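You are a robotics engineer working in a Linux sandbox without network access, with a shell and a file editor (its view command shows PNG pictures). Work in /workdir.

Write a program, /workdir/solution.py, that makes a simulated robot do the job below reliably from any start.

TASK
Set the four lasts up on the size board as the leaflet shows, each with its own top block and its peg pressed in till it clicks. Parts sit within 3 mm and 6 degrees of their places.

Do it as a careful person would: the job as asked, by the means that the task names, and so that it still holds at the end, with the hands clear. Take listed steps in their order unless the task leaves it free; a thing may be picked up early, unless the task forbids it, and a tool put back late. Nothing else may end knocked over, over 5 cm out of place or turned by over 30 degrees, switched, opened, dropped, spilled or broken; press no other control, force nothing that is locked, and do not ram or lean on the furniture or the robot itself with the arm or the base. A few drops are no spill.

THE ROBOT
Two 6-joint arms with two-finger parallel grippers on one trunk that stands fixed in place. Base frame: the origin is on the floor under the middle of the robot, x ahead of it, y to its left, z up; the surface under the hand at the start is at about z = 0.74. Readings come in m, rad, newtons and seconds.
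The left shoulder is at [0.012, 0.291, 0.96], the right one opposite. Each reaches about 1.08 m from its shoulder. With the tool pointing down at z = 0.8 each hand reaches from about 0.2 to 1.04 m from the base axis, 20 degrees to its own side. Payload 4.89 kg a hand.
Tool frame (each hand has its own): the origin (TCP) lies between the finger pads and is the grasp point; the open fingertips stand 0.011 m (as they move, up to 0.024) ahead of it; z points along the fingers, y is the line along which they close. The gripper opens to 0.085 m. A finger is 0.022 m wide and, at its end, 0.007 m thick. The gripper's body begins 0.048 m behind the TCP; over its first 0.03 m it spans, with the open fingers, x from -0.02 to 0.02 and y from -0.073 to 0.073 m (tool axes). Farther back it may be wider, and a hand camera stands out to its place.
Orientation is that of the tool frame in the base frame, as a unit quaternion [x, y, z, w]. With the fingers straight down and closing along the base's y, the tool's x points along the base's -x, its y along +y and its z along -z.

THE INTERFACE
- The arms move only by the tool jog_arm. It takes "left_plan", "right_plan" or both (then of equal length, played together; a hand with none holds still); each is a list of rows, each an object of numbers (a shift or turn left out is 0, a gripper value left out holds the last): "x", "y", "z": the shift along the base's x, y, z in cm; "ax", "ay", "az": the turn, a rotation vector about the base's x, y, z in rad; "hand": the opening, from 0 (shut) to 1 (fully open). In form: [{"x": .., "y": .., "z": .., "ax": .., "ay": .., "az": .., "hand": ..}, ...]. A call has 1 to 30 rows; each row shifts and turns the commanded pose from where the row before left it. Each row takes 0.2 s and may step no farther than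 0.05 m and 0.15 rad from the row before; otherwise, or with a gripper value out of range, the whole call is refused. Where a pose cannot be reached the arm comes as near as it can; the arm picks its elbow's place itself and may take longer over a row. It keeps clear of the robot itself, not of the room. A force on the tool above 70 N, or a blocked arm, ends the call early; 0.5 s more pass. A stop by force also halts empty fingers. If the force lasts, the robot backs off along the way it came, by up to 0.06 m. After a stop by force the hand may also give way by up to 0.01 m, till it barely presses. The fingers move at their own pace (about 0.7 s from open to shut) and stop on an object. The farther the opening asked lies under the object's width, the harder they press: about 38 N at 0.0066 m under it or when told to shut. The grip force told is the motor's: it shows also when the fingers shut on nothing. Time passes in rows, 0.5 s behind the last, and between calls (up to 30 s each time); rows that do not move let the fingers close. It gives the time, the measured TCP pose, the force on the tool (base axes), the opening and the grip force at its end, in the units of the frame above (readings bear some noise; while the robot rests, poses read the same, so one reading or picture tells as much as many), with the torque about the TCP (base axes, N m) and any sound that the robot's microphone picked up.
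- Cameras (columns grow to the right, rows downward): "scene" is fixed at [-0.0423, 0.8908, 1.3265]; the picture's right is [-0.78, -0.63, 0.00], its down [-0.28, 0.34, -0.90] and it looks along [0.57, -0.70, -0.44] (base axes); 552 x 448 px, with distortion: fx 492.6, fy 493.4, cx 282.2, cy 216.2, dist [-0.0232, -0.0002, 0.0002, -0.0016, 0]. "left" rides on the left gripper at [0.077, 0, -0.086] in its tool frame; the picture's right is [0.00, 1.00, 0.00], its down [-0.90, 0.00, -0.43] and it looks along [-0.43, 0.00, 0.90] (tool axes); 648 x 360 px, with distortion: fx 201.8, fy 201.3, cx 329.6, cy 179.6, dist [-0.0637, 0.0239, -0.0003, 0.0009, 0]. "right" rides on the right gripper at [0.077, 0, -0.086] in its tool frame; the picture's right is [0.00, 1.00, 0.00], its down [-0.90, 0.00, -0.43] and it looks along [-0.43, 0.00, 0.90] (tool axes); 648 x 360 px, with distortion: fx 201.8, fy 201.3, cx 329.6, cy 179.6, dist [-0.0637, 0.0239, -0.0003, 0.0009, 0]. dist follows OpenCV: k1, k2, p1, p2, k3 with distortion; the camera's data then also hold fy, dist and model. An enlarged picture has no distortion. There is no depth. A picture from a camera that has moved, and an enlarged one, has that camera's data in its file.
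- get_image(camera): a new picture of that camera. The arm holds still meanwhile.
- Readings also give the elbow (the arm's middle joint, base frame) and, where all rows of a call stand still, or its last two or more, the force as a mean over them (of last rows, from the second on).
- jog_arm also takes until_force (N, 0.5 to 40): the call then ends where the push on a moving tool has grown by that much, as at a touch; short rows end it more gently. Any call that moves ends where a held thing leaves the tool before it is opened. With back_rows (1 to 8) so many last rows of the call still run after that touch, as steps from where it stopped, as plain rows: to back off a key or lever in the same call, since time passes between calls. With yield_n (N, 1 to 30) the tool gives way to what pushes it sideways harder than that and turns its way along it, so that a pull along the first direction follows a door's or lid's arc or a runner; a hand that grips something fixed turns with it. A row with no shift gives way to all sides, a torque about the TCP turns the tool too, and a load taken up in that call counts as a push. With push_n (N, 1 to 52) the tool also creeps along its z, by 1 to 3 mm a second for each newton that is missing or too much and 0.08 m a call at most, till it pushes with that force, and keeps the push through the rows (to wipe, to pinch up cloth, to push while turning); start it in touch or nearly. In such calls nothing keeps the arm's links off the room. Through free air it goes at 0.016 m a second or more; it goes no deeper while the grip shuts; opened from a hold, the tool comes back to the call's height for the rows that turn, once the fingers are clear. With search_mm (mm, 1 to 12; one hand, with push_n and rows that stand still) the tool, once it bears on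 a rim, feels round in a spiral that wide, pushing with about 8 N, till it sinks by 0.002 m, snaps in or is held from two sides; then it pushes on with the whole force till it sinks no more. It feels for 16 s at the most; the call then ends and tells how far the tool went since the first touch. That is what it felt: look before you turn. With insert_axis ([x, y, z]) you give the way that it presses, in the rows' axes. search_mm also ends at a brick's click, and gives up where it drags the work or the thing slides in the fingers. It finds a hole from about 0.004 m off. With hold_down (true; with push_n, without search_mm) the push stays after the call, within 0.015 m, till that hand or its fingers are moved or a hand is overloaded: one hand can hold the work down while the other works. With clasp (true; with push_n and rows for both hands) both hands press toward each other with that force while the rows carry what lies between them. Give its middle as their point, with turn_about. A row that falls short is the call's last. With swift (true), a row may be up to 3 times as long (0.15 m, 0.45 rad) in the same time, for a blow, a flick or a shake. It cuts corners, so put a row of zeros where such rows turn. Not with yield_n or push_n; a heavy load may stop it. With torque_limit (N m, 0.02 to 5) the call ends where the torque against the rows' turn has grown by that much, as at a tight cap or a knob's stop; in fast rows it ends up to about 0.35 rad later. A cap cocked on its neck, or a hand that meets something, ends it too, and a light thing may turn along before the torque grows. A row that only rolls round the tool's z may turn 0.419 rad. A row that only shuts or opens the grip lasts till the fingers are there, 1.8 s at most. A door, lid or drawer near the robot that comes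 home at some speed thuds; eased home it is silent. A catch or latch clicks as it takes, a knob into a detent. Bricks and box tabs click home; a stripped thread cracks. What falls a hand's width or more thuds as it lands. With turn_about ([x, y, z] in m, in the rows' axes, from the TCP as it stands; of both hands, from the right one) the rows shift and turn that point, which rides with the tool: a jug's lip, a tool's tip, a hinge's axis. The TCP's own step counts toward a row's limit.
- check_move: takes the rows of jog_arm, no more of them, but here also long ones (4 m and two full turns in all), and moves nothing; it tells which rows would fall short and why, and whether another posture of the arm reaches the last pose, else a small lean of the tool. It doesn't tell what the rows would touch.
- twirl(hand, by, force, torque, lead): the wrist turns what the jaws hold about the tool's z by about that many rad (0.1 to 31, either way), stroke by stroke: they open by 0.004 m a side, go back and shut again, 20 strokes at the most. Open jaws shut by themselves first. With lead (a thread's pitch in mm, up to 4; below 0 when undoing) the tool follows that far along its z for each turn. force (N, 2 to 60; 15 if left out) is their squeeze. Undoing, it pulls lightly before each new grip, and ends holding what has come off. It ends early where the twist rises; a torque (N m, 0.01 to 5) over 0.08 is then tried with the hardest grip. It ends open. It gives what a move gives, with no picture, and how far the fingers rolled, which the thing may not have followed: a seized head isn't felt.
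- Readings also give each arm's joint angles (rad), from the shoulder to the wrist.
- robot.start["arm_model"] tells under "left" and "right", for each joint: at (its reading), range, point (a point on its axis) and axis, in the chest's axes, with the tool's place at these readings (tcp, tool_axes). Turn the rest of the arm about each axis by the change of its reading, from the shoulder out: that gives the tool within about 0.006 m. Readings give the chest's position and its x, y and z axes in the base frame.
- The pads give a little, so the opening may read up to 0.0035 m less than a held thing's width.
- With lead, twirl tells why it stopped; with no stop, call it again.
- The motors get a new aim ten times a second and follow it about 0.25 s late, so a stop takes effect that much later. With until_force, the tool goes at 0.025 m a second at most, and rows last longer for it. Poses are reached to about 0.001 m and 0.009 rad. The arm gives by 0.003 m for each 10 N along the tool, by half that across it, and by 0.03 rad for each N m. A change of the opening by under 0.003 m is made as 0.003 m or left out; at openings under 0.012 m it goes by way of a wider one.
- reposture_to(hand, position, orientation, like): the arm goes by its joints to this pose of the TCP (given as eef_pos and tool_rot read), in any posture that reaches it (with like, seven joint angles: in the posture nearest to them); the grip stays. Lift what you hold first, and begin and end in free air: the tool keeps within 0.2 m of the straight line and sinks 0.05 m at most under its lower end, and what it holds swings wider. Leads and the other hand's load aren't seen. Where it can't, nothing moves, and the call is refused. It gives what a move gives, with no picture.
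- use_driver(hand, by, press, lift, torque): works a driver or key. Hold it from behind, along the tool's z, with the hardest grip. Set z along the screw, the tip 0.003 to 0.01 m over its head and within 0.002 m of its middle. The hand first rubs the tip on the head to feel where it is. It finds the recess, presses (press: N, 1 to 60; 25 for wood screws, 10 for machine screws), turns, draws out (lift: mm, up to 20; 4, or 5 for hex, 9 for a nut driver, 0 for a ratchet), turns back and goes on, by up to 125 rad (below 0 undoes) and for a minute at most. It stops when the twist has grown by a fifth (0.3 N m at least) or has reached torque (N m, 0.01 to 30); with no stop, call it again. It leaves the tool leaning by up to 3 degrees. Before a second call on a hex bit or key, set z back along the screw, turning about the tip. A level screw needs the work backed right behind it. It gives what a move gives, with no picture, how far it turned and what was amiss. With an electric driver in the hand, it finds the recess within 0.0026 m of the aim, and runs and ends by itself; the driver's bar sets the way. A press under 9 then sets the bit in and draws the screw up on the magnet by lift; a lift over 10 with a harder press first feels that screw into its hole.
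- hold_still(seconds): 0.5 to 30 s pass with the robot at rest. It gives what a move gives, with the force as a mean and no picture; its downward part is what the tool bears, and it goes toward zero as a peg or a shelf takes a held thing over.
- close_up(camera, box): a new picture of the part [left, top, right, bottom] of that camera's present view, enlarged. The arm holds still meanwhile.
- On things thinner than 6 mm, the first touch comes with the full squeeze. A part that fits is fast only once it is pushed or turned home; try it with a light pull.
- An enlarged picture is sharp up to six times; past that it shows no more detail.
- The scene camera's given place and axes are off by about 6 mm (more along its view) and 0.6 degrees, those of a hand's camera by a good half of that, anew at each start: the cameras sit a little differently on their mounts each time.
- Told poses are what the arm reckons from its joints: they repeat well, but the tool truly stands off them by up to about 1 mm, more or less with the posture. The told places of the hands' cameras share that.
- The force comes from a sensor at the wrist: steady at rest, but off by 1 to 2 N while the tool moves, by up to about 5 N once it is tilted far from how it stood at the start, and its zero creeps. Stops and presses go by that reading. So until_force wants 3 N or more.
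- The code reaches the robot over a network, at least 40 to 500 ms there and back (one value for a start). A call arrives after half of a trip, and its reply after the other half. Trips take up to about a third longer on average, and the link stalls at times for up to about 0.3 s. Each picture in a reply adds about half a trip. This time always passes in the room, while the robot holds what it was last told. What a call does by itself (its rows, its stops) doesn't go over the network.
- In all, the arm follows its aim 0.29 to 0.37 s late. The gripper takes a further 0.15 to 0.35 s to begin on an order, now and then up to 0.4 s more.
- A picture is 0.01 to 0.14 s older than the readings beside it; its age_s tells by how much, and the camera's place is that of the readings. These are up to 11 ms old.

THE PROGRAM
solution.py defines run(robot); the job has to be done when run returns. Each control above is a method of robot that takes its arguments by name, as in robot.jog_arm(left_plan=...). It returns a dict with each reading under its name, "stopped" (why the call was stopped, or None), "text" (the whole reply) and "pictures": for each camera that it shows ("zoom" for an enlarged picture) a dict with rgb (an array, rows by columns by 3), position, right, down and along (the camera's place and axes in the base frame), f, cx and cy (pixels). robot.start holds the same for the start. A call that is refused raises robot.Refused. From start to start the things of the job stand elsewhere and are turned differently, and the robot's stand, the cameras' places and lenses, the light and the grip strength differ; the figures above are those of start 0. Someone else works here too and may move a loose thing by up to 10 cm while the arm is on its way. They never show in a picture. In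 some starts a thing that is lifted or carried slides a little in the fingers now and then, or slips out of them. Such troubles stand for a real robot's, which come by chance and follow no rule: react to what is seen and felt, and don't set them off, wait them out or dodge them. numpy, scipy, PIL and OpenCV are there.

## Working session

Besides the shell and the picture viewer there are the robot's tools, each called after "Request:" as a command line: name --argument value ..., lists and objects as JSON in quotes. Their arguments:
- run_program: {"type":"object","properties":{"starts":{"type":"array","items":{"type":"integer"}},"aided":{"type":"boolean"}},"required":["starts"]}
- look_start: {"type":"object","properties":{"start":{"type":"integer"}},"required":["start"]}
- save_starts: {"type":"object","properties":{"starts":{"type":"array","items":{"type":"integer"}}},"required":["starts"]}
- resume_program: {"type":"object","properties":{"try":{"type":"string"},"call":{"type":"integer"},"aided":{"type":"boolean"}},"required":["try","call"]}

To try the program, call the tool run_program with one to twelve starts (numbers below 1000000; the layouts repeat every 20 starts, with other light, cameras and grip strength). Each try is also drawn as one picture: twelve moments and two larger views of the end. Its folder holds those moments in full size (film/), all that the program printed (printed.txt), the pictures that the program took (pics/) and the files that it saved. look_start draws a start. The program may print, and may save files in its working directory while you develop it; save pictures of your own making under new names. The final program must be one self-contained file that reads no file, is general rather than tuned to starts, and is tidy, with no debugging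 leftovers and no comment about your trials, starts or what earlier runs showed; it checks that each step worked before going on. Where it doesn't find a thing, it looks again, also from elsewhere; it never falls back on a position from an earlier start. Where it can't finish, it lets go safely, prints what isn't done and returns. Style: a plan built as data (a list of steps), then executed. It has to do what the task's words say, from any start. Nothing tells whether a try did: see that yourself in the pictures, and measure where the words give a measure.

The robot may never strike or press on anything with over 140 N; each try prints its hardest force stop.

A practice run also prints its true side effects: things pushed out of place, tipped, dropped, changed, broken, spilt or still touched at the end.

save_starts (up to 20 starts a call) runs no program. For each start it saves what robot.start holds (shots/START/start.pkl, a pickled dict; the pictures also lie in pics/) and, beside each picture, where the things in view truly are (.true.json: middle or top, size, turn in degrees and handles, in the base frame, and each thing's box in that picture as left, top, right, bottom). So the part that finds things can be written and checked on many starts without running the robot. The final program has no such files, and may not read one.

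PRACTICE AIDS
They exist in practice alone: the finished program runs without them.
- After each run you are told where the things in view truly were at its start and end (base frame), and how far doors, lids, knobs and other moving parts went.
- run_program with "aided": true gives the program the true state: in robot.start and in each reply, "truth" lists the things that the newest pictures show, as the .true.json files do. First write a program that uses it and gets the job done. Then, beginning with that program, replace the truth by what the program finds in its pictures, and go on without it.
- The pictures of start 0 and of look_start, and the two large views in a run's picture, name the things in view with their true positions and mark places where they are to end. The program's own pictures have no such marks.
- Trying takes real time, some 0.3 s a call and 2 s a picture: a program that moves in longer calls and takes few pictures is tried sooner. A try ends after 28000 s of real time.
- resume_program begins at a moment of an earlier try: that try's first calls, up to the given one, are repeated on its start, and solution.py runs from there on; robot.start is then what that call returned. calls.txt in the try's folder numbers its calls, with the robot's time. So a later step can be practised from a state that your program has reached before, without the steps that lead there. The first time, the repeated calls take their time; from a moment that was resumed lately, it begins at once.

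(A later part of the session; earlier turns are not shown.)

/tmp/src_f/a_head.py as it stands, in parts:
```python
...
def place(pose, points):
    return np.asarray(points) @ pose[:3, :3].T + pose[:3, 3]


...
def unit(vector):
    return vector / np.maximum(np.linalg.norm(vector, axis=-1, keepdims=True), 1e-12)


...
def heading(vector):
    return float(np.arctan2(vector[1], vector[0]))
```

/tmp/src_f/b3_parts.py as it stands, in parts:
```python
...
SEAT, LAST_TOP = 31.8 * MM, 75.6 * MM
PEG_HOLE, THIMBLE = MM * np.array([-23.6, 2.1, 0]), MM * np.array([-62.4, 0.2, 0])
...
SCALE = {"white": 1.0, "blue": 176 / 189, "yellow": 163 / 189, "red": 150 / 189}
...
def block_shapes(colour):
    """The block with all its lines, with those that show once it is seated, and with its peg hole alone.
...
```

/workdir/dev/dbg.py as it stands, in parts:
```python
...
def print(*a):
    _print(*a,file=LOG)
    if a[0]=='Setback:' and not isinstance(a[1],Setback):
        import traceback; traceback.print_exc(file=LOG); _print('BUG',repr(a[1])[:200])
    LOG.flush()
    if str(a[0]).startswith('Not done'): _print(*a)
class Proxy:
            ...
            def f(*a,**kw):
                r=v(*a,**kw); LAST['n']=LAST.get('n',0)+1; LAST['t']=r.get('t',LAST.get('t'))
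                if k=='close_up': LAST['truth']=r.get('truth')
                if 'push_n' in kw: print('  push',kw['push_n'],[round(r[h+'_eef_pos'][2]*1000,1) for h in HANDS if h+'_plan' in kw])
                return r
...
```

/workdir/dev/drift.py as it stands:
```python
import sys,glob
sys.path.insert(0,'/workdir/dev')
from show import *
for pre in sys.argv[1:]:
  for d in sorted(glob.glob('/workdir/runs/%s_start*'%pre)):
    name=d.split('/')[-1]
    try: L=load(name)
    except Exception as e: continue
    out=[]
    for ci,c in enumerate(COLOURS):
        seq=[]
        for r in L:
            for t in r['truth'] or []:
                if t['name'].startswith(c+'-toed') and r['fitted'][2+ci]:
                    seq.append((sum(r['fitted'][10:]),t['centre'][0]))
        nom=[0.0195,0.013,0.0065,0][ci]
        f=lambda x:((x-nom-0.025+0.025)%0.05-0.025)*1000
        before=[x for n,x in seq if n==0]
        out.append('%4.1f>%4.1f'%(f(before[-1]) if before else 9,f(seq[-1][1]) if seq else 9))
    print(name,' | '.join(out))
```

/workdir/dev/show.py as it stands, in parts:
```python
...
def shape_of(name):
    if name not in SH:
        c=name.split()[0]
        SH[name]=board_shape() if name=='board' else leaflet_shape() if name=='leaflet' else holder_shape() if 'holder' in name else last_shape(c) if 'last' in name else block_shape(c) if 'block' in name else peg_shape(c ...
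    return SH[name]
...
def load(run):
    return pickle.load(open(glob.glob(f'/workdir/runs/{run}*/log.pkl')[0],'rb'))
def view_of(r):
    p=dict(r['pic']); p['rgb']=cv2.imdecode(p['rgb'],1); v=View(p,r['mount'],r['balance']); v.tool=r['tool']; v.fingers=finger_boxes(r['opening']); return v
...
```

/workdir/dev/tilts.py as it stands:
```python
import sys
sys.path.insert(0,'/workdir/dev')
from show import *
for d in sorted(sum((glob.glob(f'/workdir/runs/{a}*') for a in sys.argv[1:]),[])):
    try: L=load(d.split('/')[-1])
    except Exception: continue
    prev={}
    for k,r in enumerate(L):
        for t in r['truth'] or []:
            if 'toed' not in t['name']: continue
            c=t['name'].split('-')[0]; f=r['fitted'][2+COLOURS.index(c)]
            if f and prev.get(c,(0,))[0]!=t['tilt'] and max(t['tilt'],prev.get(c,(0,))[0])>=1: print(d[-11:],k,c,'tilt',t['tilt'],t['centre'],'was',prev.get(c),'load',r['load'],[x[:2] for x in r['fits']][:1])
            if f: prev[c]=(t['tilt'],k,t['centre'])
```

```bash
cd /workdir; rm -rf /tmp/src_f; cp -r src /tmp/src_f; python3 dev/drift.py 034; grep -c DROP runs/034_*/dbg.txt; grep -l Traceback runs/034_*/dbg.txt; python3 dev/tilts.py 034 2>&1 | cut -c1-160 | head -20; python3 dev/story.py 034 | sed -E 's/#[0-9]+\([^)]*\)//g' | cut -c1-230
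```

```text
034_start123 -0.5>-0.5 | -0.0>-0.0 | -0.5>-0.5 |  1.0>-1.0
034_start124 -0.5>-0.5 | -1.0>-0.0 |  0.5> 0.5 | -0.0>-0.0
034_start125  0.5> 0.5 | -1.0>-1.0 | -0.5>-0.5 |  1.0>-0.0
034_start127 -0.5>-0.5 | -0.0>-0.0 |  0.5> 0.5 |  1.0>-0.0
034_start128 -0.5>-0.5 | -0.0>-0.0 | -0.5>-0.5 |  1.0> 0.0
034_start131  0.5>-0.5 |  1.0>-0.0 |  0.5>-0.5 |  1.0> 0.0
runs/034_start123/dbg.txt:1
runs/034_start124/dbg.txt:4
runs/034_start125/dbg.txt:3
runs/034_start127/dbg.txt:1
runs/034_start128/dbg.txt:2
runs/034_start131/dbg.txt:1
##### 034_start123
red block: [l c1.7 t0 h w30 @187] !the fingers missed the red block   [l c2.6 t0 h w30 @205]
yellow peg: [r c0.7 t39 h w16 @290] DROP   [l c2.2 t39 h w16 @317]
##### 034_start124
yellow last: [l c1.0 t0 t w50 @86] !the yellow last is not where it was   [l c0.9 t0 t w50 @100]
white block: [r c0.0 t0 t w38 @145] DROP   [l c1.5 t14 h w38 @179] !the fingers missed the white block   [l c7.0 t58 h w46 @200] down15   [l c1.6 t0 t w38 @223]
blue block: [l c0.0 t0 t w35 @241] DROP   [r c6.7 t45 h w57 @267] down15   [r c0.5 t0 t w35 @291]
yellow block: [r c0.6 t0 t w33 @310] DROP   [l c7.8 t15 h w53 @344] down15   [l c1.6 t0 h w33 @367]
yellow peg: [r c0.3 t29 h w16 @470] DROP   [l c0.8 t29 h w16 @497]
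##### 034_start125
white last: [l c0.0 t0 t w58 @36] SLIP   [l c0.9 t0 t w58 @58]
red last: [r c0.0 t0 t w46 @122] DROP unseated  unseated  [l c2.8 t0 h w22 @148] SLIP   [r c2.2 t0 t w46 @169]
blue block: [l c0.0 t0 t w35 @211] DROP down40 down39 down39   [r c0.5 t0 t w35 @249]
yellow peg: [r c3.5 t0 h w16 @372] SLIP   [r c1.7 t39 h w16 @393] DROP   [l c1.0 t0 t w16 @428] down14   [l c1.9 t39 h w16 @451]
##### 034_start127
blue last: [r c1.1 t14 h w54 @58] slid SLIP
red block: [l c1.9 t0 h w30 @191] SLIP   [l c4.2 t0 h w30 @210] DROP   [r c6.0 t45 h w48 @237] down15   [r c1.9 t14 t w30 @262] SLIP   [r c18.6 t0 h w50 @297] unseen#86 down32 down30 down30   [r c6.4 t45 h w48 @325] down15   [r c3
white peg: [l c0.0 t0 t w16 @373] SLIP   [l c1.3 t40 h w16 @396] miss14 miss14
##### 034_start128
blue last: [r c2.1 t14 h w54 @59] DROP   [l c0.9 t14 t w54 @85]
white block: [r c1.3 t0 h w38 @154] SLIP   [r c1.4 t0 h w38 @177]
yellow block: [r c1.3 t14 t w33 @215] SLIP   [r c1.7 t0 t w33 @237]
red block: [l c6.9 t14 h w30 @256] !the red block has to be taken another way [l c8.7 t9 h w30 @263] SLIP   [l c9.0 t14 h w30 @282]
yellow peg: [r c0.3 t30 h w16 @368] DROP   [l c3.8 t0 h w16 @403] !the yellow peg has to be taken another way [r c5.7 t50 h w16 @407] down14   [l c2.7 t50 h w16 @433]
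##### 034_start131
white last: [l c1.7 t0 h w58 @36] DROP down44 down44 down44   [l c0.9 t0 t w58 @66]
yellow peg: [r c0.7 t39 h w16 @305] miss14 miss14 miss14 miss14
```

```bash
cd /workdir && cat src/h_plan.py; sed -n '1,/def seated/p' src/i_scene.py
```

```text
# ---------------------------------------------------------------- choosing grips and routes

Pick = namedtuple("Pick", "cost arm grip opening")
Move = namedtuple("Move", "cost pick release")    # release: the part's pose as the hand lets go
cost_of = operator.attrgetter("cost")
YAWS = np.radians(range(0, 360, 45))
HOVER, RELEASE_GAP = 0.07, 10 * MM
SPARES = ((18 * MM, 0), (12 * MM, 0.5), (7 * MM, 1.5))    # how much wider than a part to open, and the cost
CRUISE, CARRY = 0.125, 0.04    # heights over the table of an empty hand and of a load


class Relief:
    """The heights of the things and the wall as seen from above, widened by one margin after another."""
    LOW, HIGH, CELL = np.array([0.1, -0.9]), np.array([1.3, 0.9]), 1.5 * MM
    MARGINS = (1, 2, 5, 8)    # cells

    def __init__(self, board, things):
        heights = np.zeros(self.cells(self.HIGH)[::-1] + 1, np.float32)
        for thing in things:
            corners = thing.points[thing.shape.faces[thing.shape.normals @ thing.pose[2, :3] > 0]]
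            corners = corners[np.argsort(corners[:, :, 2].max(axis=1))]
            layer = np.zeros_like(heights)
            for cells, top in zip(self.cells(corners), corners[:, :, 2].max(axis=1)):
                cv2.fillConvexPoly(layer, cells, float(top))
            heights = np.maximum(heights, layer)
        cv2.fillConvexPoly(heights, self.cells(place(board.pose, rectangle(TABLE_HIGH[0], 2, -1, 1))), 2.0)
        self.layers, heights = [], heights - self.CELL
        for margin in self.MARGINS:
            heights = cv2.dilate(heights, disc_kernel(2 * margin + 1)) + margin * self.CELL
            self.layers.append(np.maximum(heights, TABLE))

    def cells(self, points):
        return np.int32(np.rint((np.clip(points[..., :2], self.LOW, self.HIGH) - self.LOW) / self.CELL))

    def under(self, points):
        """For each margin, the height at each point."""
        column, row = self.cells(points).T
        return np.array([layer[row, column] for layer in self.layers])

    def room(self, points):
        """How many of the margins the points keep, there and all the way up; 0 where they touch."""
        return np.all(points[:, 2] > self.under(points), axis=1).sum()


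def strain(arm, pose):
    """The cost to the arm of coming down to a pose from above; infinite where that can't be done."""
    above = shifted(pose, (HOVER + 0.03) * Z)
    if not (arm.reaches(pose) and arm.reaches(above)):
        return np.inf
    return (2 * math.acos(min(-pose[2, 2], 1)) ** 3 + 15 * max(arm.stretch(above) - 0.9, 0)
            + 2 * max(abs(arm.roll(pose)) - 2.5, 0) + 2 * max(-arm.outward * pose[1, 3], 0))


def crowding(arm, pose, opening, relief):
    """The cost of the hand's nearness to the things as it comes down to a pose; infinite where it touches."""
    return (np.inf, 3, 1, 0, 0)[relief.room(arm.body(pose, opening))]


def picks(arms, part, pose, relief):
    """The ways to take a part that lies at a pose, the best first."""
    found = []
    for arm, grip in itertools.product(arms, part.grips(pose)):
        cost = grip.cost + strain(arm, pose @ grip.onto) + part.misgivings(arm, grip)
        if cost < np.inf:
            found.append(min((Pick(cost + extra + crowding(arm, pose @ grip.onto, grip.width + spare, relief),
                                   arm, grip, grip.width + spare) for spare, extra in SPARES), key=cost_of))
    return sorted((pick for pick in found if pick.cost < np.inf), key=cost_of)


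def best_move(choices, releases, relief):
    """The best pair of a pick and a release (pose, extra cost); its cost is infinite if there is none.
    The fingers have to close about level at the release, so that neither is left under the part."""
    best, poses = Move(np.inf, None, None), np.array([pose for pose, _ in releases])
    for pick in choices:
        tools = poses @ pick.grip.held
        for k in np.flatnonzero((tools[:, 2, 2] < FLATTEST) & (np.abs(tools[:, 2, 1]) < 0.5)):
            cost = pick.cost + releases[k][1]
            if cost < best.cost and (cost := cost + strain(pick.arm, tools[k])) < best.cost:
                cost += max(crowding(pick.arm, tools[k], pick.grip.width + gap, relief) for gap in (0, RELEASE_GAP))
                best = min(best, Move(cost, pick, poses[k]), key=cost_of)
    return best


def free_spots(board, part, near, relief):
    """Places on the table with room for the part whichever way it points, the nearest first."""
    grid = place(board.pose, [(x, y, 0) for x in np.arange(-0.1, 0.3, 0.05) for y in np.arange(-0.5, 0.51, 0.05)])
    disc = np.vstack([circle(MM * Z, radius, 40) for radius in np.linspace(0, part.shape.radius + 0.03, 8)])
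    spots = []
    for spot in sorted(grid, key=lambda spot: np.linalg.norm(spot - near)):
        if relief.room(spot + disc) >= 3 and all(np.linalg.norm(spot - other) > 0.07 for other in spots):
            spots.append(spot)
    return spots


def stopover_move(arms, choices, part, near, board, relief):
    """The best move to a free place on the table: upright, so that one more move seats the part,
    or else lying so that one more move stands it up."""
    best, (upright, *fallen) = Move(np.inf, None, None), part.stopovers()

    def placings(spot, ways):
        return [[(frame(spot, turn(yaw * Z)) @ pose, cost) for pose, cost in way] for way in ways for yaw in YAWS]

    def bettered(best, options, goals, extra):
        for releases in options:
            first = best_move(choices, releases, relief)
            if first.cost + 2 * extra < best.cost:
                second = best_move(picks(arms, part, releases[0][0], relief), goals, relief)
                best = min(best, first._replace(cost=first.cost + extra + min(second.cost, 50)), key=cost_of)
        return best

    for count, spot in enumerate(free_spots(board, part, near, relief)[:8]):
        if count >= 2 and best.cost < 15 * count:
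            break
        standing = placings(spot, [upright])
        best = bettered(best, standing, part.goals(), 0)
        if best.cost > 22 and best_move(choices, sum(standing, []), relief).cost > 18:
            best = bettered(best, placings(spot, fallen), sum(standing, []), 5)
    return best


def lifted_path(arm, waypoints, opening, relief, layer, floor):
    """The path through the waypoints, lifted in one hump as far as a layer of the relief and a least height
    over the table demand, and its cost. A load costs by how far it could fall and whether onto something."""
    path = waypoints[:1] + [pose for leg in zip(waypoints, waypoints[1:]) for pose in arm.line(*leg, 0.03)]
    bulks = [arm.bulk(pose, opening) for pose in path]
    own = np.array([pose[2, 3] for pose in path])
    lifts = [(np.maximum(relief.under(bulk)[layer], TABLE + floor) - bulk[:, 2]).max() for bulk in bulks]
    needed = maximum_filter1d(own + np.maximum(lifts, 0), 3)
    heights = np.minimum(np.maximum.accumulate(needed), np.maximum.accumulate(needed[::-1])[::-1])
    path = [shifted(pose, lift * Z) for pose, lift in zip(path, heights - own)]
    if heights.max() > 1.4 or max(map(arm.stretch, path)) > STRETCH_LIMIT + 0.008:
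        return np.inf, path
    cost = np.sum(heights - TABLE) + 50 * sum(map(arm.intrusion, path))
    if arm.load:
        cost += 0.5 * np.sum(relief.under(np.array([pose[:3, 3] for pose in path]))[-1] > TABLE + 0.045)
    return cost, path


def best_route(arm, goal, opening, board, relief):
    """Poses that lead over the things from straight above the hand to straight above the goal:
    straight there, a little nearer to the shoulder, or round by the near side of the board."""
    def drawn_in(pose):
        return shifted(pose, 0.04 * unit((arm.base - pose[:3, 3]) * (1, 1, 0)))

    def within(pose, near, far):
        return shifted(pose, (np.clip(pose[0, 3], near, far) - pose[0, 3]) * X)

    ends, edge = (arm.pose, goal), board.pose[0, 3]
    detours = [[], [drawn_in(pose) for pose in ends], [within(pose, 0.45, edge + 0.12) for pose in ends]]
    if arm.load:
        detours += [[within(pose, 0, edge - gap) for pose in ends[first:]] for gap in (0.05, 0.11) for first in (0, 1)]
    for layer, floor in ((3, CRUISE), (3, CARRY), (2, CARRY), (0, 0))[bool(arm.load):]:
        cost, path = min((lifted_path(arm, [arm.pose, *detour, goal], opening, relief, layer, floor)
                          for detour in detours), key=operator.itemgetter(0))
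        if cost < np.inf:
            return path
    raise Setback(f"there is no free way for the {arm.side} hand")


# ---------------------------------------------------------------- the workplace: getting about and finding things

BOARD_VIEWS = ((-2.3, 0.33, 0.25), (-0.8, 0.24, 0), (0.8, 0.33, 0.25), (2.3, 0.24, 0))    # roll, distance, lean
SURVEY = ((0.39, 0.3), (0.17, 0.14), (-0.05, 0.14))    # x in the board's frame, lean
PERCHES = (0, 0.013, 0.035, 0.075)    # heights of the table, the board, and the lasts' notches and necks
TOLERANCE = (3 * MM, np.radians(6))


def area(middle, depth, width):
    return np.r_[middle[:2], TABLE] + rectangle(-depth / 2, depth / 2, -width / 2, width / 2)


class Workplace:
    """The arms, the things, and what is known of where they are."""

    def __init__(self, robot):
        self.arms = [Arm(robot, side) for side in HANDS]
        self.board = Thing("board", board_shape(), "wood")
        self.leaflet = Thing("leaflet", leaflet_shape(), "paper")
        self.holders = [Thing("peg holder", holder_shape(), "wood") for _ in HANDS]
        self.lasts = [Last(colour, self.board) for colour in COLOURS]
        self.blocks = [Block(last.colour, last) for last in self.lasts]
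        self.pegs = [Peg(block.colour, block) for block in self.blocks]
        self.parts = self.lasts + self.blocks + self.pegs
        self.loose = self.lasts + self.holders + self.blocks + self.pegs
        self.stock_taken = False

    def known(self, *without):
        return [thing for thing in (self.board, self.leaflet, *self.loose)
                if thing.pose is not None and thing not in without]

    def relief(self, *without):
        return Relief(self.board, self.known(*without))

    def nearer_arm(self, point):
        return self.arms[int(point[1] < 0)]

    # getting about

    def park(self, arm):
        goal = frame((0.33, 0.55 * arm.outward, 1.08), DOWN)
        if self.board.pose is None:
            arm.go(goal)
        elif np.linalg.norm(difference(arm.pose, goal)) > 0.03:
            self.follow_route(arm, goal)

    def make_way_for(self, arm):
        self.park(self.arms[arm is self.arms[0]])

    def follow_route(self, arm, goal, opening=None):
        """Up, over the things and down to the goal; the fingers take the opening on the way."""
        route = best_route(arm, goal, max(arm.opening, opening or 0), self.board, self.relief(arm.load))
        if opening is not None and abs(opening - arm.opening) > 2 * MM:
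            arm.go(route[0])
            arm.open_to(opening)
        arm.go(route[0], *route, route[-1], goal)

    def travel(self, arm, goal, opening=None):
        self.make_way_for(arm)
        self.follow_route(arm, goal, opening)

    def look_from_afar(self, arm, target, distance, bearing, lean, points):
        """A picture of the points from a viewpoint, or from as near to it as the arm and the things allow."""
        viewpoint, relief = arm.viewpoint(target, distance, bearing, lean), self.relief()
        for radius in np.arange(0, 0.4, 0.015):
            for pose in (shifted(viewpoint, offset) for offset in circle(0 * Z, radius)):
                if arm.reaches(pose) and relief.room(arm.body(pose, FULL_OPENING)) >= 3:
                    self.travel(arm, pose, FULL_OPENING)
                    return arm.picture(points)
        raise Setback(f"the {arm.side} hand has no place to look from")

    def look_round(self, point, size, rolls):
        """Pictures of a place from several sides."""
        arm = self.nearer_arm(point)
        aim, facing = np.r_[point[:2], TABLE], heading(arm.wrist(point, -Z)[1])
        return [self.look_from_afar(arm, aim, 0.25 + size / 4, facing + roll, 0.2, area(aim, size, size))
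                for roll in rolls]

    def survey(self, arm, skew=0.0):
        """Pictures of the arm's side of the table."""
        aims = [(place(self.board.pose, (x, 0.38 * arm.outward, 0)), lean) for x, lean in SURVEY]
        return [self.look_from_afar(arm, aim, 0.43, skew * arm.outward, lean, area(aim, 0.34, 0.6))
                for aim, lean in aims]

    # finding things

    def find_board(self, arm):
        """Finds the board, and from views of it how the arm's camera sits on its mount."""
        self.make_way_for(arm)
        for offset in (0 * X, -0.1 * X, 0.06 * X, 0.2 * Y, -0.2 * Y):
            aim = np.array([0.62, 0, TABLE]) + offset
            arm.go(arm.viewpoint(aim, 0.46, 0, 0.14))
            view = arm.picture(area(aim, 0.7, 1.2))
            arm.balance = view.balance = colour_balance(view)
            found = self.board.search([view], (), [frame(TABLE * Z)], lambda pose: True)
            if found.score > 0.25:
                self.board.pose = found.pose
                facing = heading(arm.wrist(self.board.centre, -Z)[1])
                views = [self.look_from_afar(arm, self.board.centre, distance, facing + roll, lean, self.board.points)
                         for roll, distance, lean in BOARD_VIEWS]
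                found, mount = calibrate(self.board.shape, found.pose, views)
                if found.score > 0.8:
                    self.board.pose, self.board.fitted, arm.mount = found.pose, True, mount
                    return
        raise Setback("the board is not to be seen")

    def find_leaflet(self, arm):
        for offset in (0, 0.15, -0.15):
            aim = place(self.board.pose, (0.42, offset, 0.1))
            if self.find(self.leaflet, [self.look_from_afar(arm, aim, 0.5, 0, 0.9, area(aim, 0.6, 1.2))]):
                return
        raise Setback("the leaflet is not to be seen")

    def find(self, thing, views, fallen=False, decoys=()):
        """Searches the views for a thing, and tells whether it was there. One that has fallen may lie any way."""
        def allowed(pose):
            middle = place(pose, thing.shape.centre)
            local = place(inverse(self.board.pose), middle)[:2]
            return (np.all((TABLE_LOW < local) & (local < TABLE_HIGH))
                    and all(math.dist(spot, middle) > thing.shape.radius / 2 for spot in taken))

        def propped(pose):
            return allowed(pose) and relief.under(place(pose, thing.shape.skin))[2].max() > TABLE + MM

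        others, relief = self.known(thing), self.relief(thing) if fallen else None
        taken = [twin.centre for twin in others if twin.name == thing.name] + list(decoys)
        ways = [(thing.rests, (0,), allowed, ON_TABLE), (thing.falls, (0,), allowed, ON_TABLE),
                (thing.rests[:1] + thing.falls, (BOARD_SIZE[2],), propped, ON_TABLE),
                (thing.rests[:1] + thing.falls + thing.leanings, PERCHES, propped, ANY_WAY)]
        found = Fit()
        for rests, levels, possible, twists in ways if fallen else ways[:1]:
            if found.score < 0.78 or found.seen < 1.1:
                rests = [shifted(rest, (TABLE + level) * Z) for level in levels for rest in rests]
                other = thing.search(views, others, rests, possible, twists, fallen)
                margin, least_seen = (1.08, 0) if twists is ON_TABLE else (1.14, 1.1)
                if other.worth > margin * found.worth and other.seen > least_seen:
                    found = other
        if found.score > FAIR:
            thing.pose = found.pose
        return found.score > FAIR

    def review(self, views):
        """Checks that the loose things which the views show are where they are believed to be."""
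        for thing in self.loose:
            if thing.pose is not None and not thing.fitted:
                found = thing.refit(thing.pose, views, self.known(thing), reach=4 * MM)
                if found.seen > 0.8 and found.score < 0.4:
                    self.find(thing, views)

    def seated(self, part, views):
```

```bash
cd /workdir && cat > dev/pegaim.py <<'EOF'
import sys
sys.path.insert(0,'/workdir/dev')
from show import *
from collections import defaultdict
G=defaultdict(list)
for d in sorted(sum((glob.glob(f'/workdir/runs/{a}_*') for a in sys.argv[1:]),[])):
    name=d.split('/')[-1]; L=load(name); txt=open(d+'/dbg.txt').read()
    for k,r in enumerate(L[:-1]):
        a=[x for x in r['fits'] if x[0]=='take_aim']
        if not a or 'peg' not in r['load'] or not [x for x in L[k-1]['fits'] if x[0]=='take_aim'] or [x for x in L[k-2]['fits'] if x[0]=='take_aim']: continue
        c=r['load'].split()[0]; f=[x for x in r['fits'] if x[0]=='hold'][0]; P=shape_of(r['load']).points
        mid=place(f[3],(P.min(0)+P.max(0))/2)
        t=min([t for t in r['truth'] if 'peg' in t['name']],key=lambda t:np.linalg.norm(mid-t['centre']))
        tb=[t for t in r['truth'] if t['name'].startswith(c+'-str')]
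        if not tb: continue
        B=block_shapes(c)[0].points; bm=place(a[0][3],(B.min(0)+B.max(0))/2)
        e=((np.array(t['centre'])-mid)-(np.array(tb[0]['centre'])-bm))*1000
        ray=unit(place(a[0][3],SCALE[c]*(PEG_HOLE+LAST_TOP*Z))-view_of(r).eye); h=unit(ray[:2])
        miss=txt.split('#%d take_aim'%k)[1].split('\n')[1]
        el=np.degrees(np.arcsin(-ray[2]))
        G[r['side'],int(el//15*15)].append((e[:2]@h,e[:2]@(-h[1],h[0]),e[2],'True' in miss and float(miss.split()[4])>7,np.degrees(heading(ray))))
for k,v in sorted(G.items()):
    v=np.array(v,float); print(k,len(v),'along,side,z mean',v[:,:3].mean(0).round(1),'sd',v[:,:3].std(0).round(1),'misses',v[v[:,3]>0][:,[0,1,4]].round(1).tolist())
EOF
python3 dev/pegaim.py 026 027 028 032 033 034
```

```text
('left', 15) 25 along,side,z mean [0.  0.4 0.6] sd [0.6 0.4 0.5] misses [[0.1, 0.5, 6.0], [-0.6, 0.7, 7.5], [0.8, 0.7, 6.1], [-0.4, 0.1, 8.9], [0.4, -0.1, 6.8], [-0.4, 1.0, 6.9]]
('left', 30) 33 along,side,z mean [0.5 0.5 0.4] sd [0.6 0.4 0.4] misses [[-0.9, 1.0, 8.1], [0.4, 0.8, 5.5], [0.7, 0.1, 8.2], [1.1, 0.2, -86.6]]
('left', 45) 9 along,side,z mean [ 0.1 -0.   0.5] sd [0.4 0.4 0.6] misses []
('left', 60) 36 along,side,z mean [-0.1  0.1  1.3] sd [0.5 0.4 0.4] misses []
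('left', 75) 4 along,side,z mean [ 0.1 -0.1  1.5] sd [0.6 0.2 0.6] misses []
('right', 15) 12 along,side,z mean [0.7 0.2 0.2] sd [0.6 0.6 0.5] misses [[0.3, 0.5, 51.8], [1.3, -0.0, -8.6]]
('right', 30) 36 along,side,z mean [1.1 0.1 0.3] sd [0.7 0.4 0.5] misses [[1.7, 0.6, 91.8], [2.1, -0.1, 93.0]]
('right', 60) 54 along,side,z mean [-0.  -0.1  0.8] sd [0.4 0.4 0.5] misses []
```

```bash
cd /workdir && python3 dev/build.py && wc -l solution.py && awk 'length>120{print FNR": long"}' solution.py; python3 -m pyflakes solution.py 2>&1 | head; python3 - <<'EOF'
import ast,re,collections
s=open('/workdir/solution.py').read(); t=ast.parse(s)
words=collections.Counter(re.findall(r'[A-Za-z_]\w*',s))
defs=set()
for n in ast.walk(t):
    if isinstance(n,(ast.FunctionDef,ast.ClassDef)): defs.add(n.name)
    if isinstance(n,ast.Name) and isinstance(n.ctx,ast.Store): defs.add(n.id)
    if isinstance(n,ast.Attribute) and isinstance(n.ctx,ast.Store): defs.add(n.attr)
    if isinstance(n,ast.alias): defs.add((n.asname or n.name).split('.')[0])
    if isinstance(n,ast.arg): defs.add(n.arg)
print('used once:',[d for d in defs if words[d]==1])
EOF
grep -nE "truth|open\(|pickle|imwrite|aided|start [0-9]|trial|debug|TODO" solution.py; grep -n "print(" solution.py; cat src/b2_table.py src/b4_hand.py; sed -n '1,62p' src/b3_parts.py
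```

```text
1833 solution.py
python3.13: No module named pyflakes
used once: []
673:    def footprint(origins, name):
684:        pixels, areas = footprint(origins, paint)
689:            pixels, areas = footprint(origins, paint)
692:            pixels, areas = footprint(origins, name)
1749:                print(f"The {part.name} is out of its place.")
1798:                print("Setback:", setback)
1829:            print("Setback:", setback)
1833:            print("Not done:", step.title)
# Sections through the largest last with its block on, from heel to toe, in mm: x, the middle's y,
# then (half width, height) from the sole up. The other sizes are scaled copies.
LAST_SECTIONS = MM * np.array([
    [-94.5, 0.7, 3.5, 0.0, 3.0, 9.3, 2.0, 20.6, 0.9, 31.8, 1.0, 35.2, 0.8, 38.0, 0.8, 45.1, 0.6, 45.8],
    [-92.5, 0.6, 9.4, 0.0, 9.5, 9.1, 8.4, 20.7, 5.8, 31.8, 4.7, 37.7, 4.6, 43.3, 4.1, 57.6, 3.5, 61.7],
    [-88.5, 0.4, 16.1, 0.0, 16.9, 8.9, 15.9, 20.8, 13.4, 31.8, 10.2, 38.7, 8.3, 45.8, 8.2, 63.9, 8.0, 70.7],
    [-82.0, 0.4, 21.3, 0.0, 22.4, 9.0, 21.4, 20.9, 18.3, 31.8, 14.1, 38.8, 11.5, 46.5, 11.5, 66.1, 10.7, 75.6],
    [-74.0, 0.4, 24.3, 0.0, 26.0, 9.5, 24.6, 20.9, 20.8, 31.8, 16.4, 38.9, 13.1, 46.8, 13.2, 66.7, 12.1, 75.6],
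    [-64.0, 0.6, 25.8, 0.0, 27.7, 9.4, 26.1, 21.0, 21.8, 31.8, 17.5, 39.1, 13.9, 47.1, 13.7, 67.0, 13.0, 75.6],
    [-51.0, 1.1, 25.8, 0.0, 27.6, 9.0, 26.4, 21.1, 21.7, 31.8, 17.5, 39.4, 13.9, 47.6, 13.4, 67.4, 13.0, 75.6],
    [-37.8, 1.7, 25.5, 0.0, 27.5, 8.7, 26.3, 20.9, 22.1, 31.8, 17.5, 39.5, 13.9, 47.9, 13.7, 67.6, 13.1, 75.6],
    [-26.0, 2.1, 25.7, 0.0, 27.5, 8.7, 26.2, 20.8, 22.2, 31.8, 17.8, 39.6, 13.9, 48.0, 13.8, 67.6, 13.4, 75.6],
    [-17.0, 2.5, 25.8, 0.0, 27.7, 8.7, 26.4, 20.8, 22.3, 31.8, 18.0, 39.7, 14.1, 48.0, 13.7, 67.6, 13.4, 75.6],
    [-12.5, 2.7, 26.2, 0.0, 28.0, 8.8, 26.6, 20.9, 22.6, 31.8, 18.4, 39.8, 14.5, 48.1, 14.0, 66.8, 13.3, 74.7],
    [-6.7, 2.7, 27.0, 0.0, 28.6, 9.0, 27.3, 20.9, 22.7, 31.8, 19.2, 40.2, 15.8, 48.7, 14.5, 64.4, 12.8, 71.0],
    [4.9, 2.8, 28.8, 0.0, 30.6, 8.9, 28.8, 20.2, 23.5, 31.8, 21.0, 40.1, 17.9, 48.1, 15.1, 58.2, 12.0, 62.3],
    [14.0, 2.3, 31.2, 0.0, 32.7, 8.4, 30.8, 19.7, 24.7, 31.8, 22.3, 39.1, 19.1, 46.0, 14.8, 52.5, 10.6, 55.6],
    [24.6, 1.5, 33.5, 0.0, 35.2, 7.7, 33.3, 19.4, 26.2, 31.8, 23.2, 36.9, 19.3, 41.9, 14.1, 45.7, 8.7, 47.8],
    [35.0, 0.8, 35.3, 0.0, 36.9, 8.1, 35.1, 18.4, 29.3, 27.7, 24.4, 32.3, 19.0, 35.8, 13.3, 38.4, 7.5, 40.2],
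    [46.0, 0.3, 35.6, 0.0, 37.2, 7.0, 35.5, 16.5, 29.6, 24.2, 24.7, 28.2, 18.9, 31.3, 12.9, 33.5, 7.1, 35.0],
    [56.0, -0.3, 34.7, 1.3, 36.5, 6.5, 34.5, 15.0, 28.8, 21.9, 23.8, 25.2, 18.2, 27.9, 12.4, 30.3, 6.5, 31.1],
    [66.3, -0.9, 32.4, 2.7, 34.0, 7.2, 32.0, 14.7, 26.9, 20.3, 22.3, 23.3, 17.1, 25.9, 11.6, 28.0, 5.7, 28.6],
    [77.0, -1.6, 27.5, 3.9, 28.6, 8.3, 26.9, 14.0, 22.8, 18.4, 19.4, 21.1, 14.9, 22.9, 9.8, 24.5, 4.6, 25.6],
    [86.0, -2.2, 20.3, 5.6, 20.9, 9.6, 19.5, 13.7, 16.5, 16.3, 14.5, 17.9, 11.1, 19.6, 7.1, 20.7, 3.1, 21.4],
    [91.5, -2.7, 11.9, 7.0, 12.0, 9.6, 11.2, 12.4, 9.6, 13.4, 8.7, 14.1, 6.4, 15.0, 4.0, 16.1, 1.4, 16.3],
    [94.5, -3.0, 2.6, 8.0, 2.6, 8.9, 2.6, 10.1, 2.5, 10.2, 2.5, 10.3, 1.6, 10.4, 0.3, 10.9, 0.3, 11.5],
])
# ---------------------------------------------------------------- the hand's shape

DOWN = np.diag([-1.0, 1.0, -1.0])
FULL_OPENING, EMPTY, PAD_HALF_WIDTH = 85 * MM, 2.5 * MM, 11 * MM
CAMERA_PLACE = MM * np.array([77, 0, -86])


def fingertip(opening):
    """How far the fingertips stand ahead of the TCP."""
    return 0.011 + 0.0546 * (np.sqrt(1 - ((opening / 2 - 0.0052) / 0.05715) ** 2) - 0.757)


def finger_boxes(opening):
    """The fingers and the palm as boxes (low corner, high corner) in the tool frame."""
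    gap, tip = opening / 2 / MM, fingertip(opening) / MM
    finger = [(11, gap, gap + 7, tip - 38, tip),
              (8, gap + 7, gap + 13.5, tip - 38, tip - 5),
              (19.5, gap - 1, gap + 14, tip - 52, tip - 38),
              (14, gap + 14, gap + 32, tip - 56, tip - 36),
              (14, gap / 2 + 22, 0.6 * gap + 48, -48, tip - 52),
              (19.5, 0.75 * gap - 3, 0.8 * gap + 15, -48, tip - 52)]
    return MM * np.array([box for half, near, far, back, front in finger for box in (
        ((-half, near, back), (half, far, front)), ((-half, -far, back), (half, -near, front)))]
        + [((-20, -73, -100), (20, 73, -48))])


BODY_BOXES = MM * np.array([((-39, -42, -300), (39, 42, -98)), ((-55, -18, -124), (-30, 18, -79)),
                            ((39, -14, -125), (99, 14, -82))])
WRIST_BALL = 0.065 * unit(np.array([step for step in itertools.product(range(-2, 3), repeat=3) if any(step)]))


def box_points(low, high, spacing):
    axes = [np.linspace(a, b, 2 + int((b - a) / spacing)) for a, b in zip(low, high)]
    grid = np.stack(np.meshgrid(*axes), axis=-1).reshape(-1, 3)
    return grid[(np.isclose(grid, low) | np.isclose(grid, high)).any(axis=1)]


@functools.cache
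def finger_points(opening):
    """Points on the fingers and the palm, in the tool frame."""
    return np.vstack([box_points(low, high, 6 * MM if high[2] > 0 else 14 * MM) for low, high in finger_boxes(opening)])


@functools.cache
def hand_points(opening):
    return np.vstack([finger_points(opening), *(box_points(low, high, 14 * MM) for low, high in BODY_BOXES)])
NOTCH_BACK, STRIPE, NOTCH_FRONT, TOE_CAP = 7, 11, 14, 18    # rows of LAST_SECTIONS
SEAT, LAST_TOP = 31.8 * MM, 75.6 * MM
PEG_HOLE, THIMBLE = MM * np.array([-23.6, 2.1, 0]), MM * np.array([-62.4, 0.2, 0])
BLOCK_PLAY = 0.6 * MM
SCALE = {"white": 1.0, "blue": 176 / 189, "yellow": 163 / 189, "red": 150 / 189}
HEAD_RADIUS, HEAD_LENGTH, SHAFT_RADIUS, PEG_BITE = 8 * MM, 15 * MM, 3 * MM, 10 * MM
BOARD_SIZE, POCKET_DEPTH, POCKET_PLAY = MM * np.array([235.5, 359.2, 14]), 4 * MM, 0.5 * MM
DOT_X, DOT_RADIUS, DOT_SHIFT, HEEL_X = 16.7 * MM, 9.0 * MM, 13.5 * MM, 35.8 * MM
POCKET_Y = {"white": -131.7 * MM, "blue": -41.6 * MM, "yellow": 46.4 * MM, "red": 131.6 * MM}
HOLDER_SIZE, HOLDER_HOLE, HOLDER_FLOOR = MM * np.array([100, 30, 36]), 28 * MM, 5 * MM
LEAFLET_SIZE, LEAFLET_RIDGE = np.array([0.193, 0.42, 0.265]), 0.145
TABLE_LOW, TABLE_HIGH = np.array([-0.3, -0.61]), np.array([0.53, 0.61])    # in the board's frame; a wall at +x


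def last_rings(colour, first, final, levels=slice(None)):
    return np.array([section_ring(np.r_[row[:2], row[2:].reshape(-1, 2)[levels].ravel()])
                     for row in SCALE[colour] * LAST_SECTIONS[first:final + 1]])


def divided(line, step):
    return [np.linspace(a, b, 2 + int(np.linalg.norm(b - a) / step)) for a, b in zip(line, line[1:])]


def paint_border(ring, toward):
    """Marks along an open run of a ring, between green and a colour that lies toward +x or -x."""
    return [(piece, unit(np.cross(toward * X, piece[1] - piece[0])), "green")
            for piece in divided(ring[::-toward], 2 * MM)]


def creases(ring):
    """Marks along the sharp edges round a flat end face."""
    return [(piece, np.zeros(3), "shade") for piece in divided(np.vstack([ring, ring[:1]]), 3 * MM)]


def last_shape(colour):
    """Origin: the middle of the sole; x toward the toe."""
    scale, final = SCALE[colour], len(LAST_SECTIONS) - 1
    fore = last_rings(colour, NOTCH_FRONT, final)
    notch = last_rings(colour, NOTCH_BACK, NOTCH_FRONT, slice(3, None))
    thimble = scale * (THIMBLE + LAST_TOP * Z)
    return Shape(
        [(last_rings(colour, 0, NOTCH_BACK), NOTCH_BACK * ["green"]),
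         (last_rings(colour, NOTCH_BACK, NOTCH_FRONT, slice(4)), (NOTCH_FRONT - NOTCH_BACK) * ["green"]),
         (fore, (TOE_CAP - NOTCH_FRONT) * ["green"] + (final - TOE_CAP) * [colour])],
        [(circle(thimble, 6 * MM)[::-1], Z, "green"),
         (circle(thimble, 3.8 * MM)[::-1], Z, "light"),
         (circle(scale * (PEG_HOLE + SEAT * Z), 3.4 * MM)[::-1], Z, "light")]
        + paint_border(fore[TOE_CAP - NOTCH_FRONT], 1) + creases(notch[0]) + creases(notch[-1]))


def block_shapes(colour):
    """The block with all its lines, with those that show once it is seated, and with its peg hole alone.

    It shares its last's frame: seated, both have the same pose.
    """
    rings = last_rings(colour, NOTCH_BACK, NOTCH_FRONT, slice(3, None))
    rings[0, :, 0] += BLOCK_PLAY
    rings[-1, :, 0] -= BLOCK_PLAY
    stripe, paints = STRIPE - NOTCH_BACK, (len(rings) - 1) * ["green"]
    paints[stripe] = 2 * ["green"] + 5 * [colour] + 3 * ["green"]
    hole = circle(SCALE[colour] * (PEG_HOLE + LAST_TOP * Z), 3.7 * MM, 36)[::-1]
    borders = paint_border(rings[stripe, 2:-2], 1) + paint_border(rings[stripe + 1, 2:-2], -1)
```

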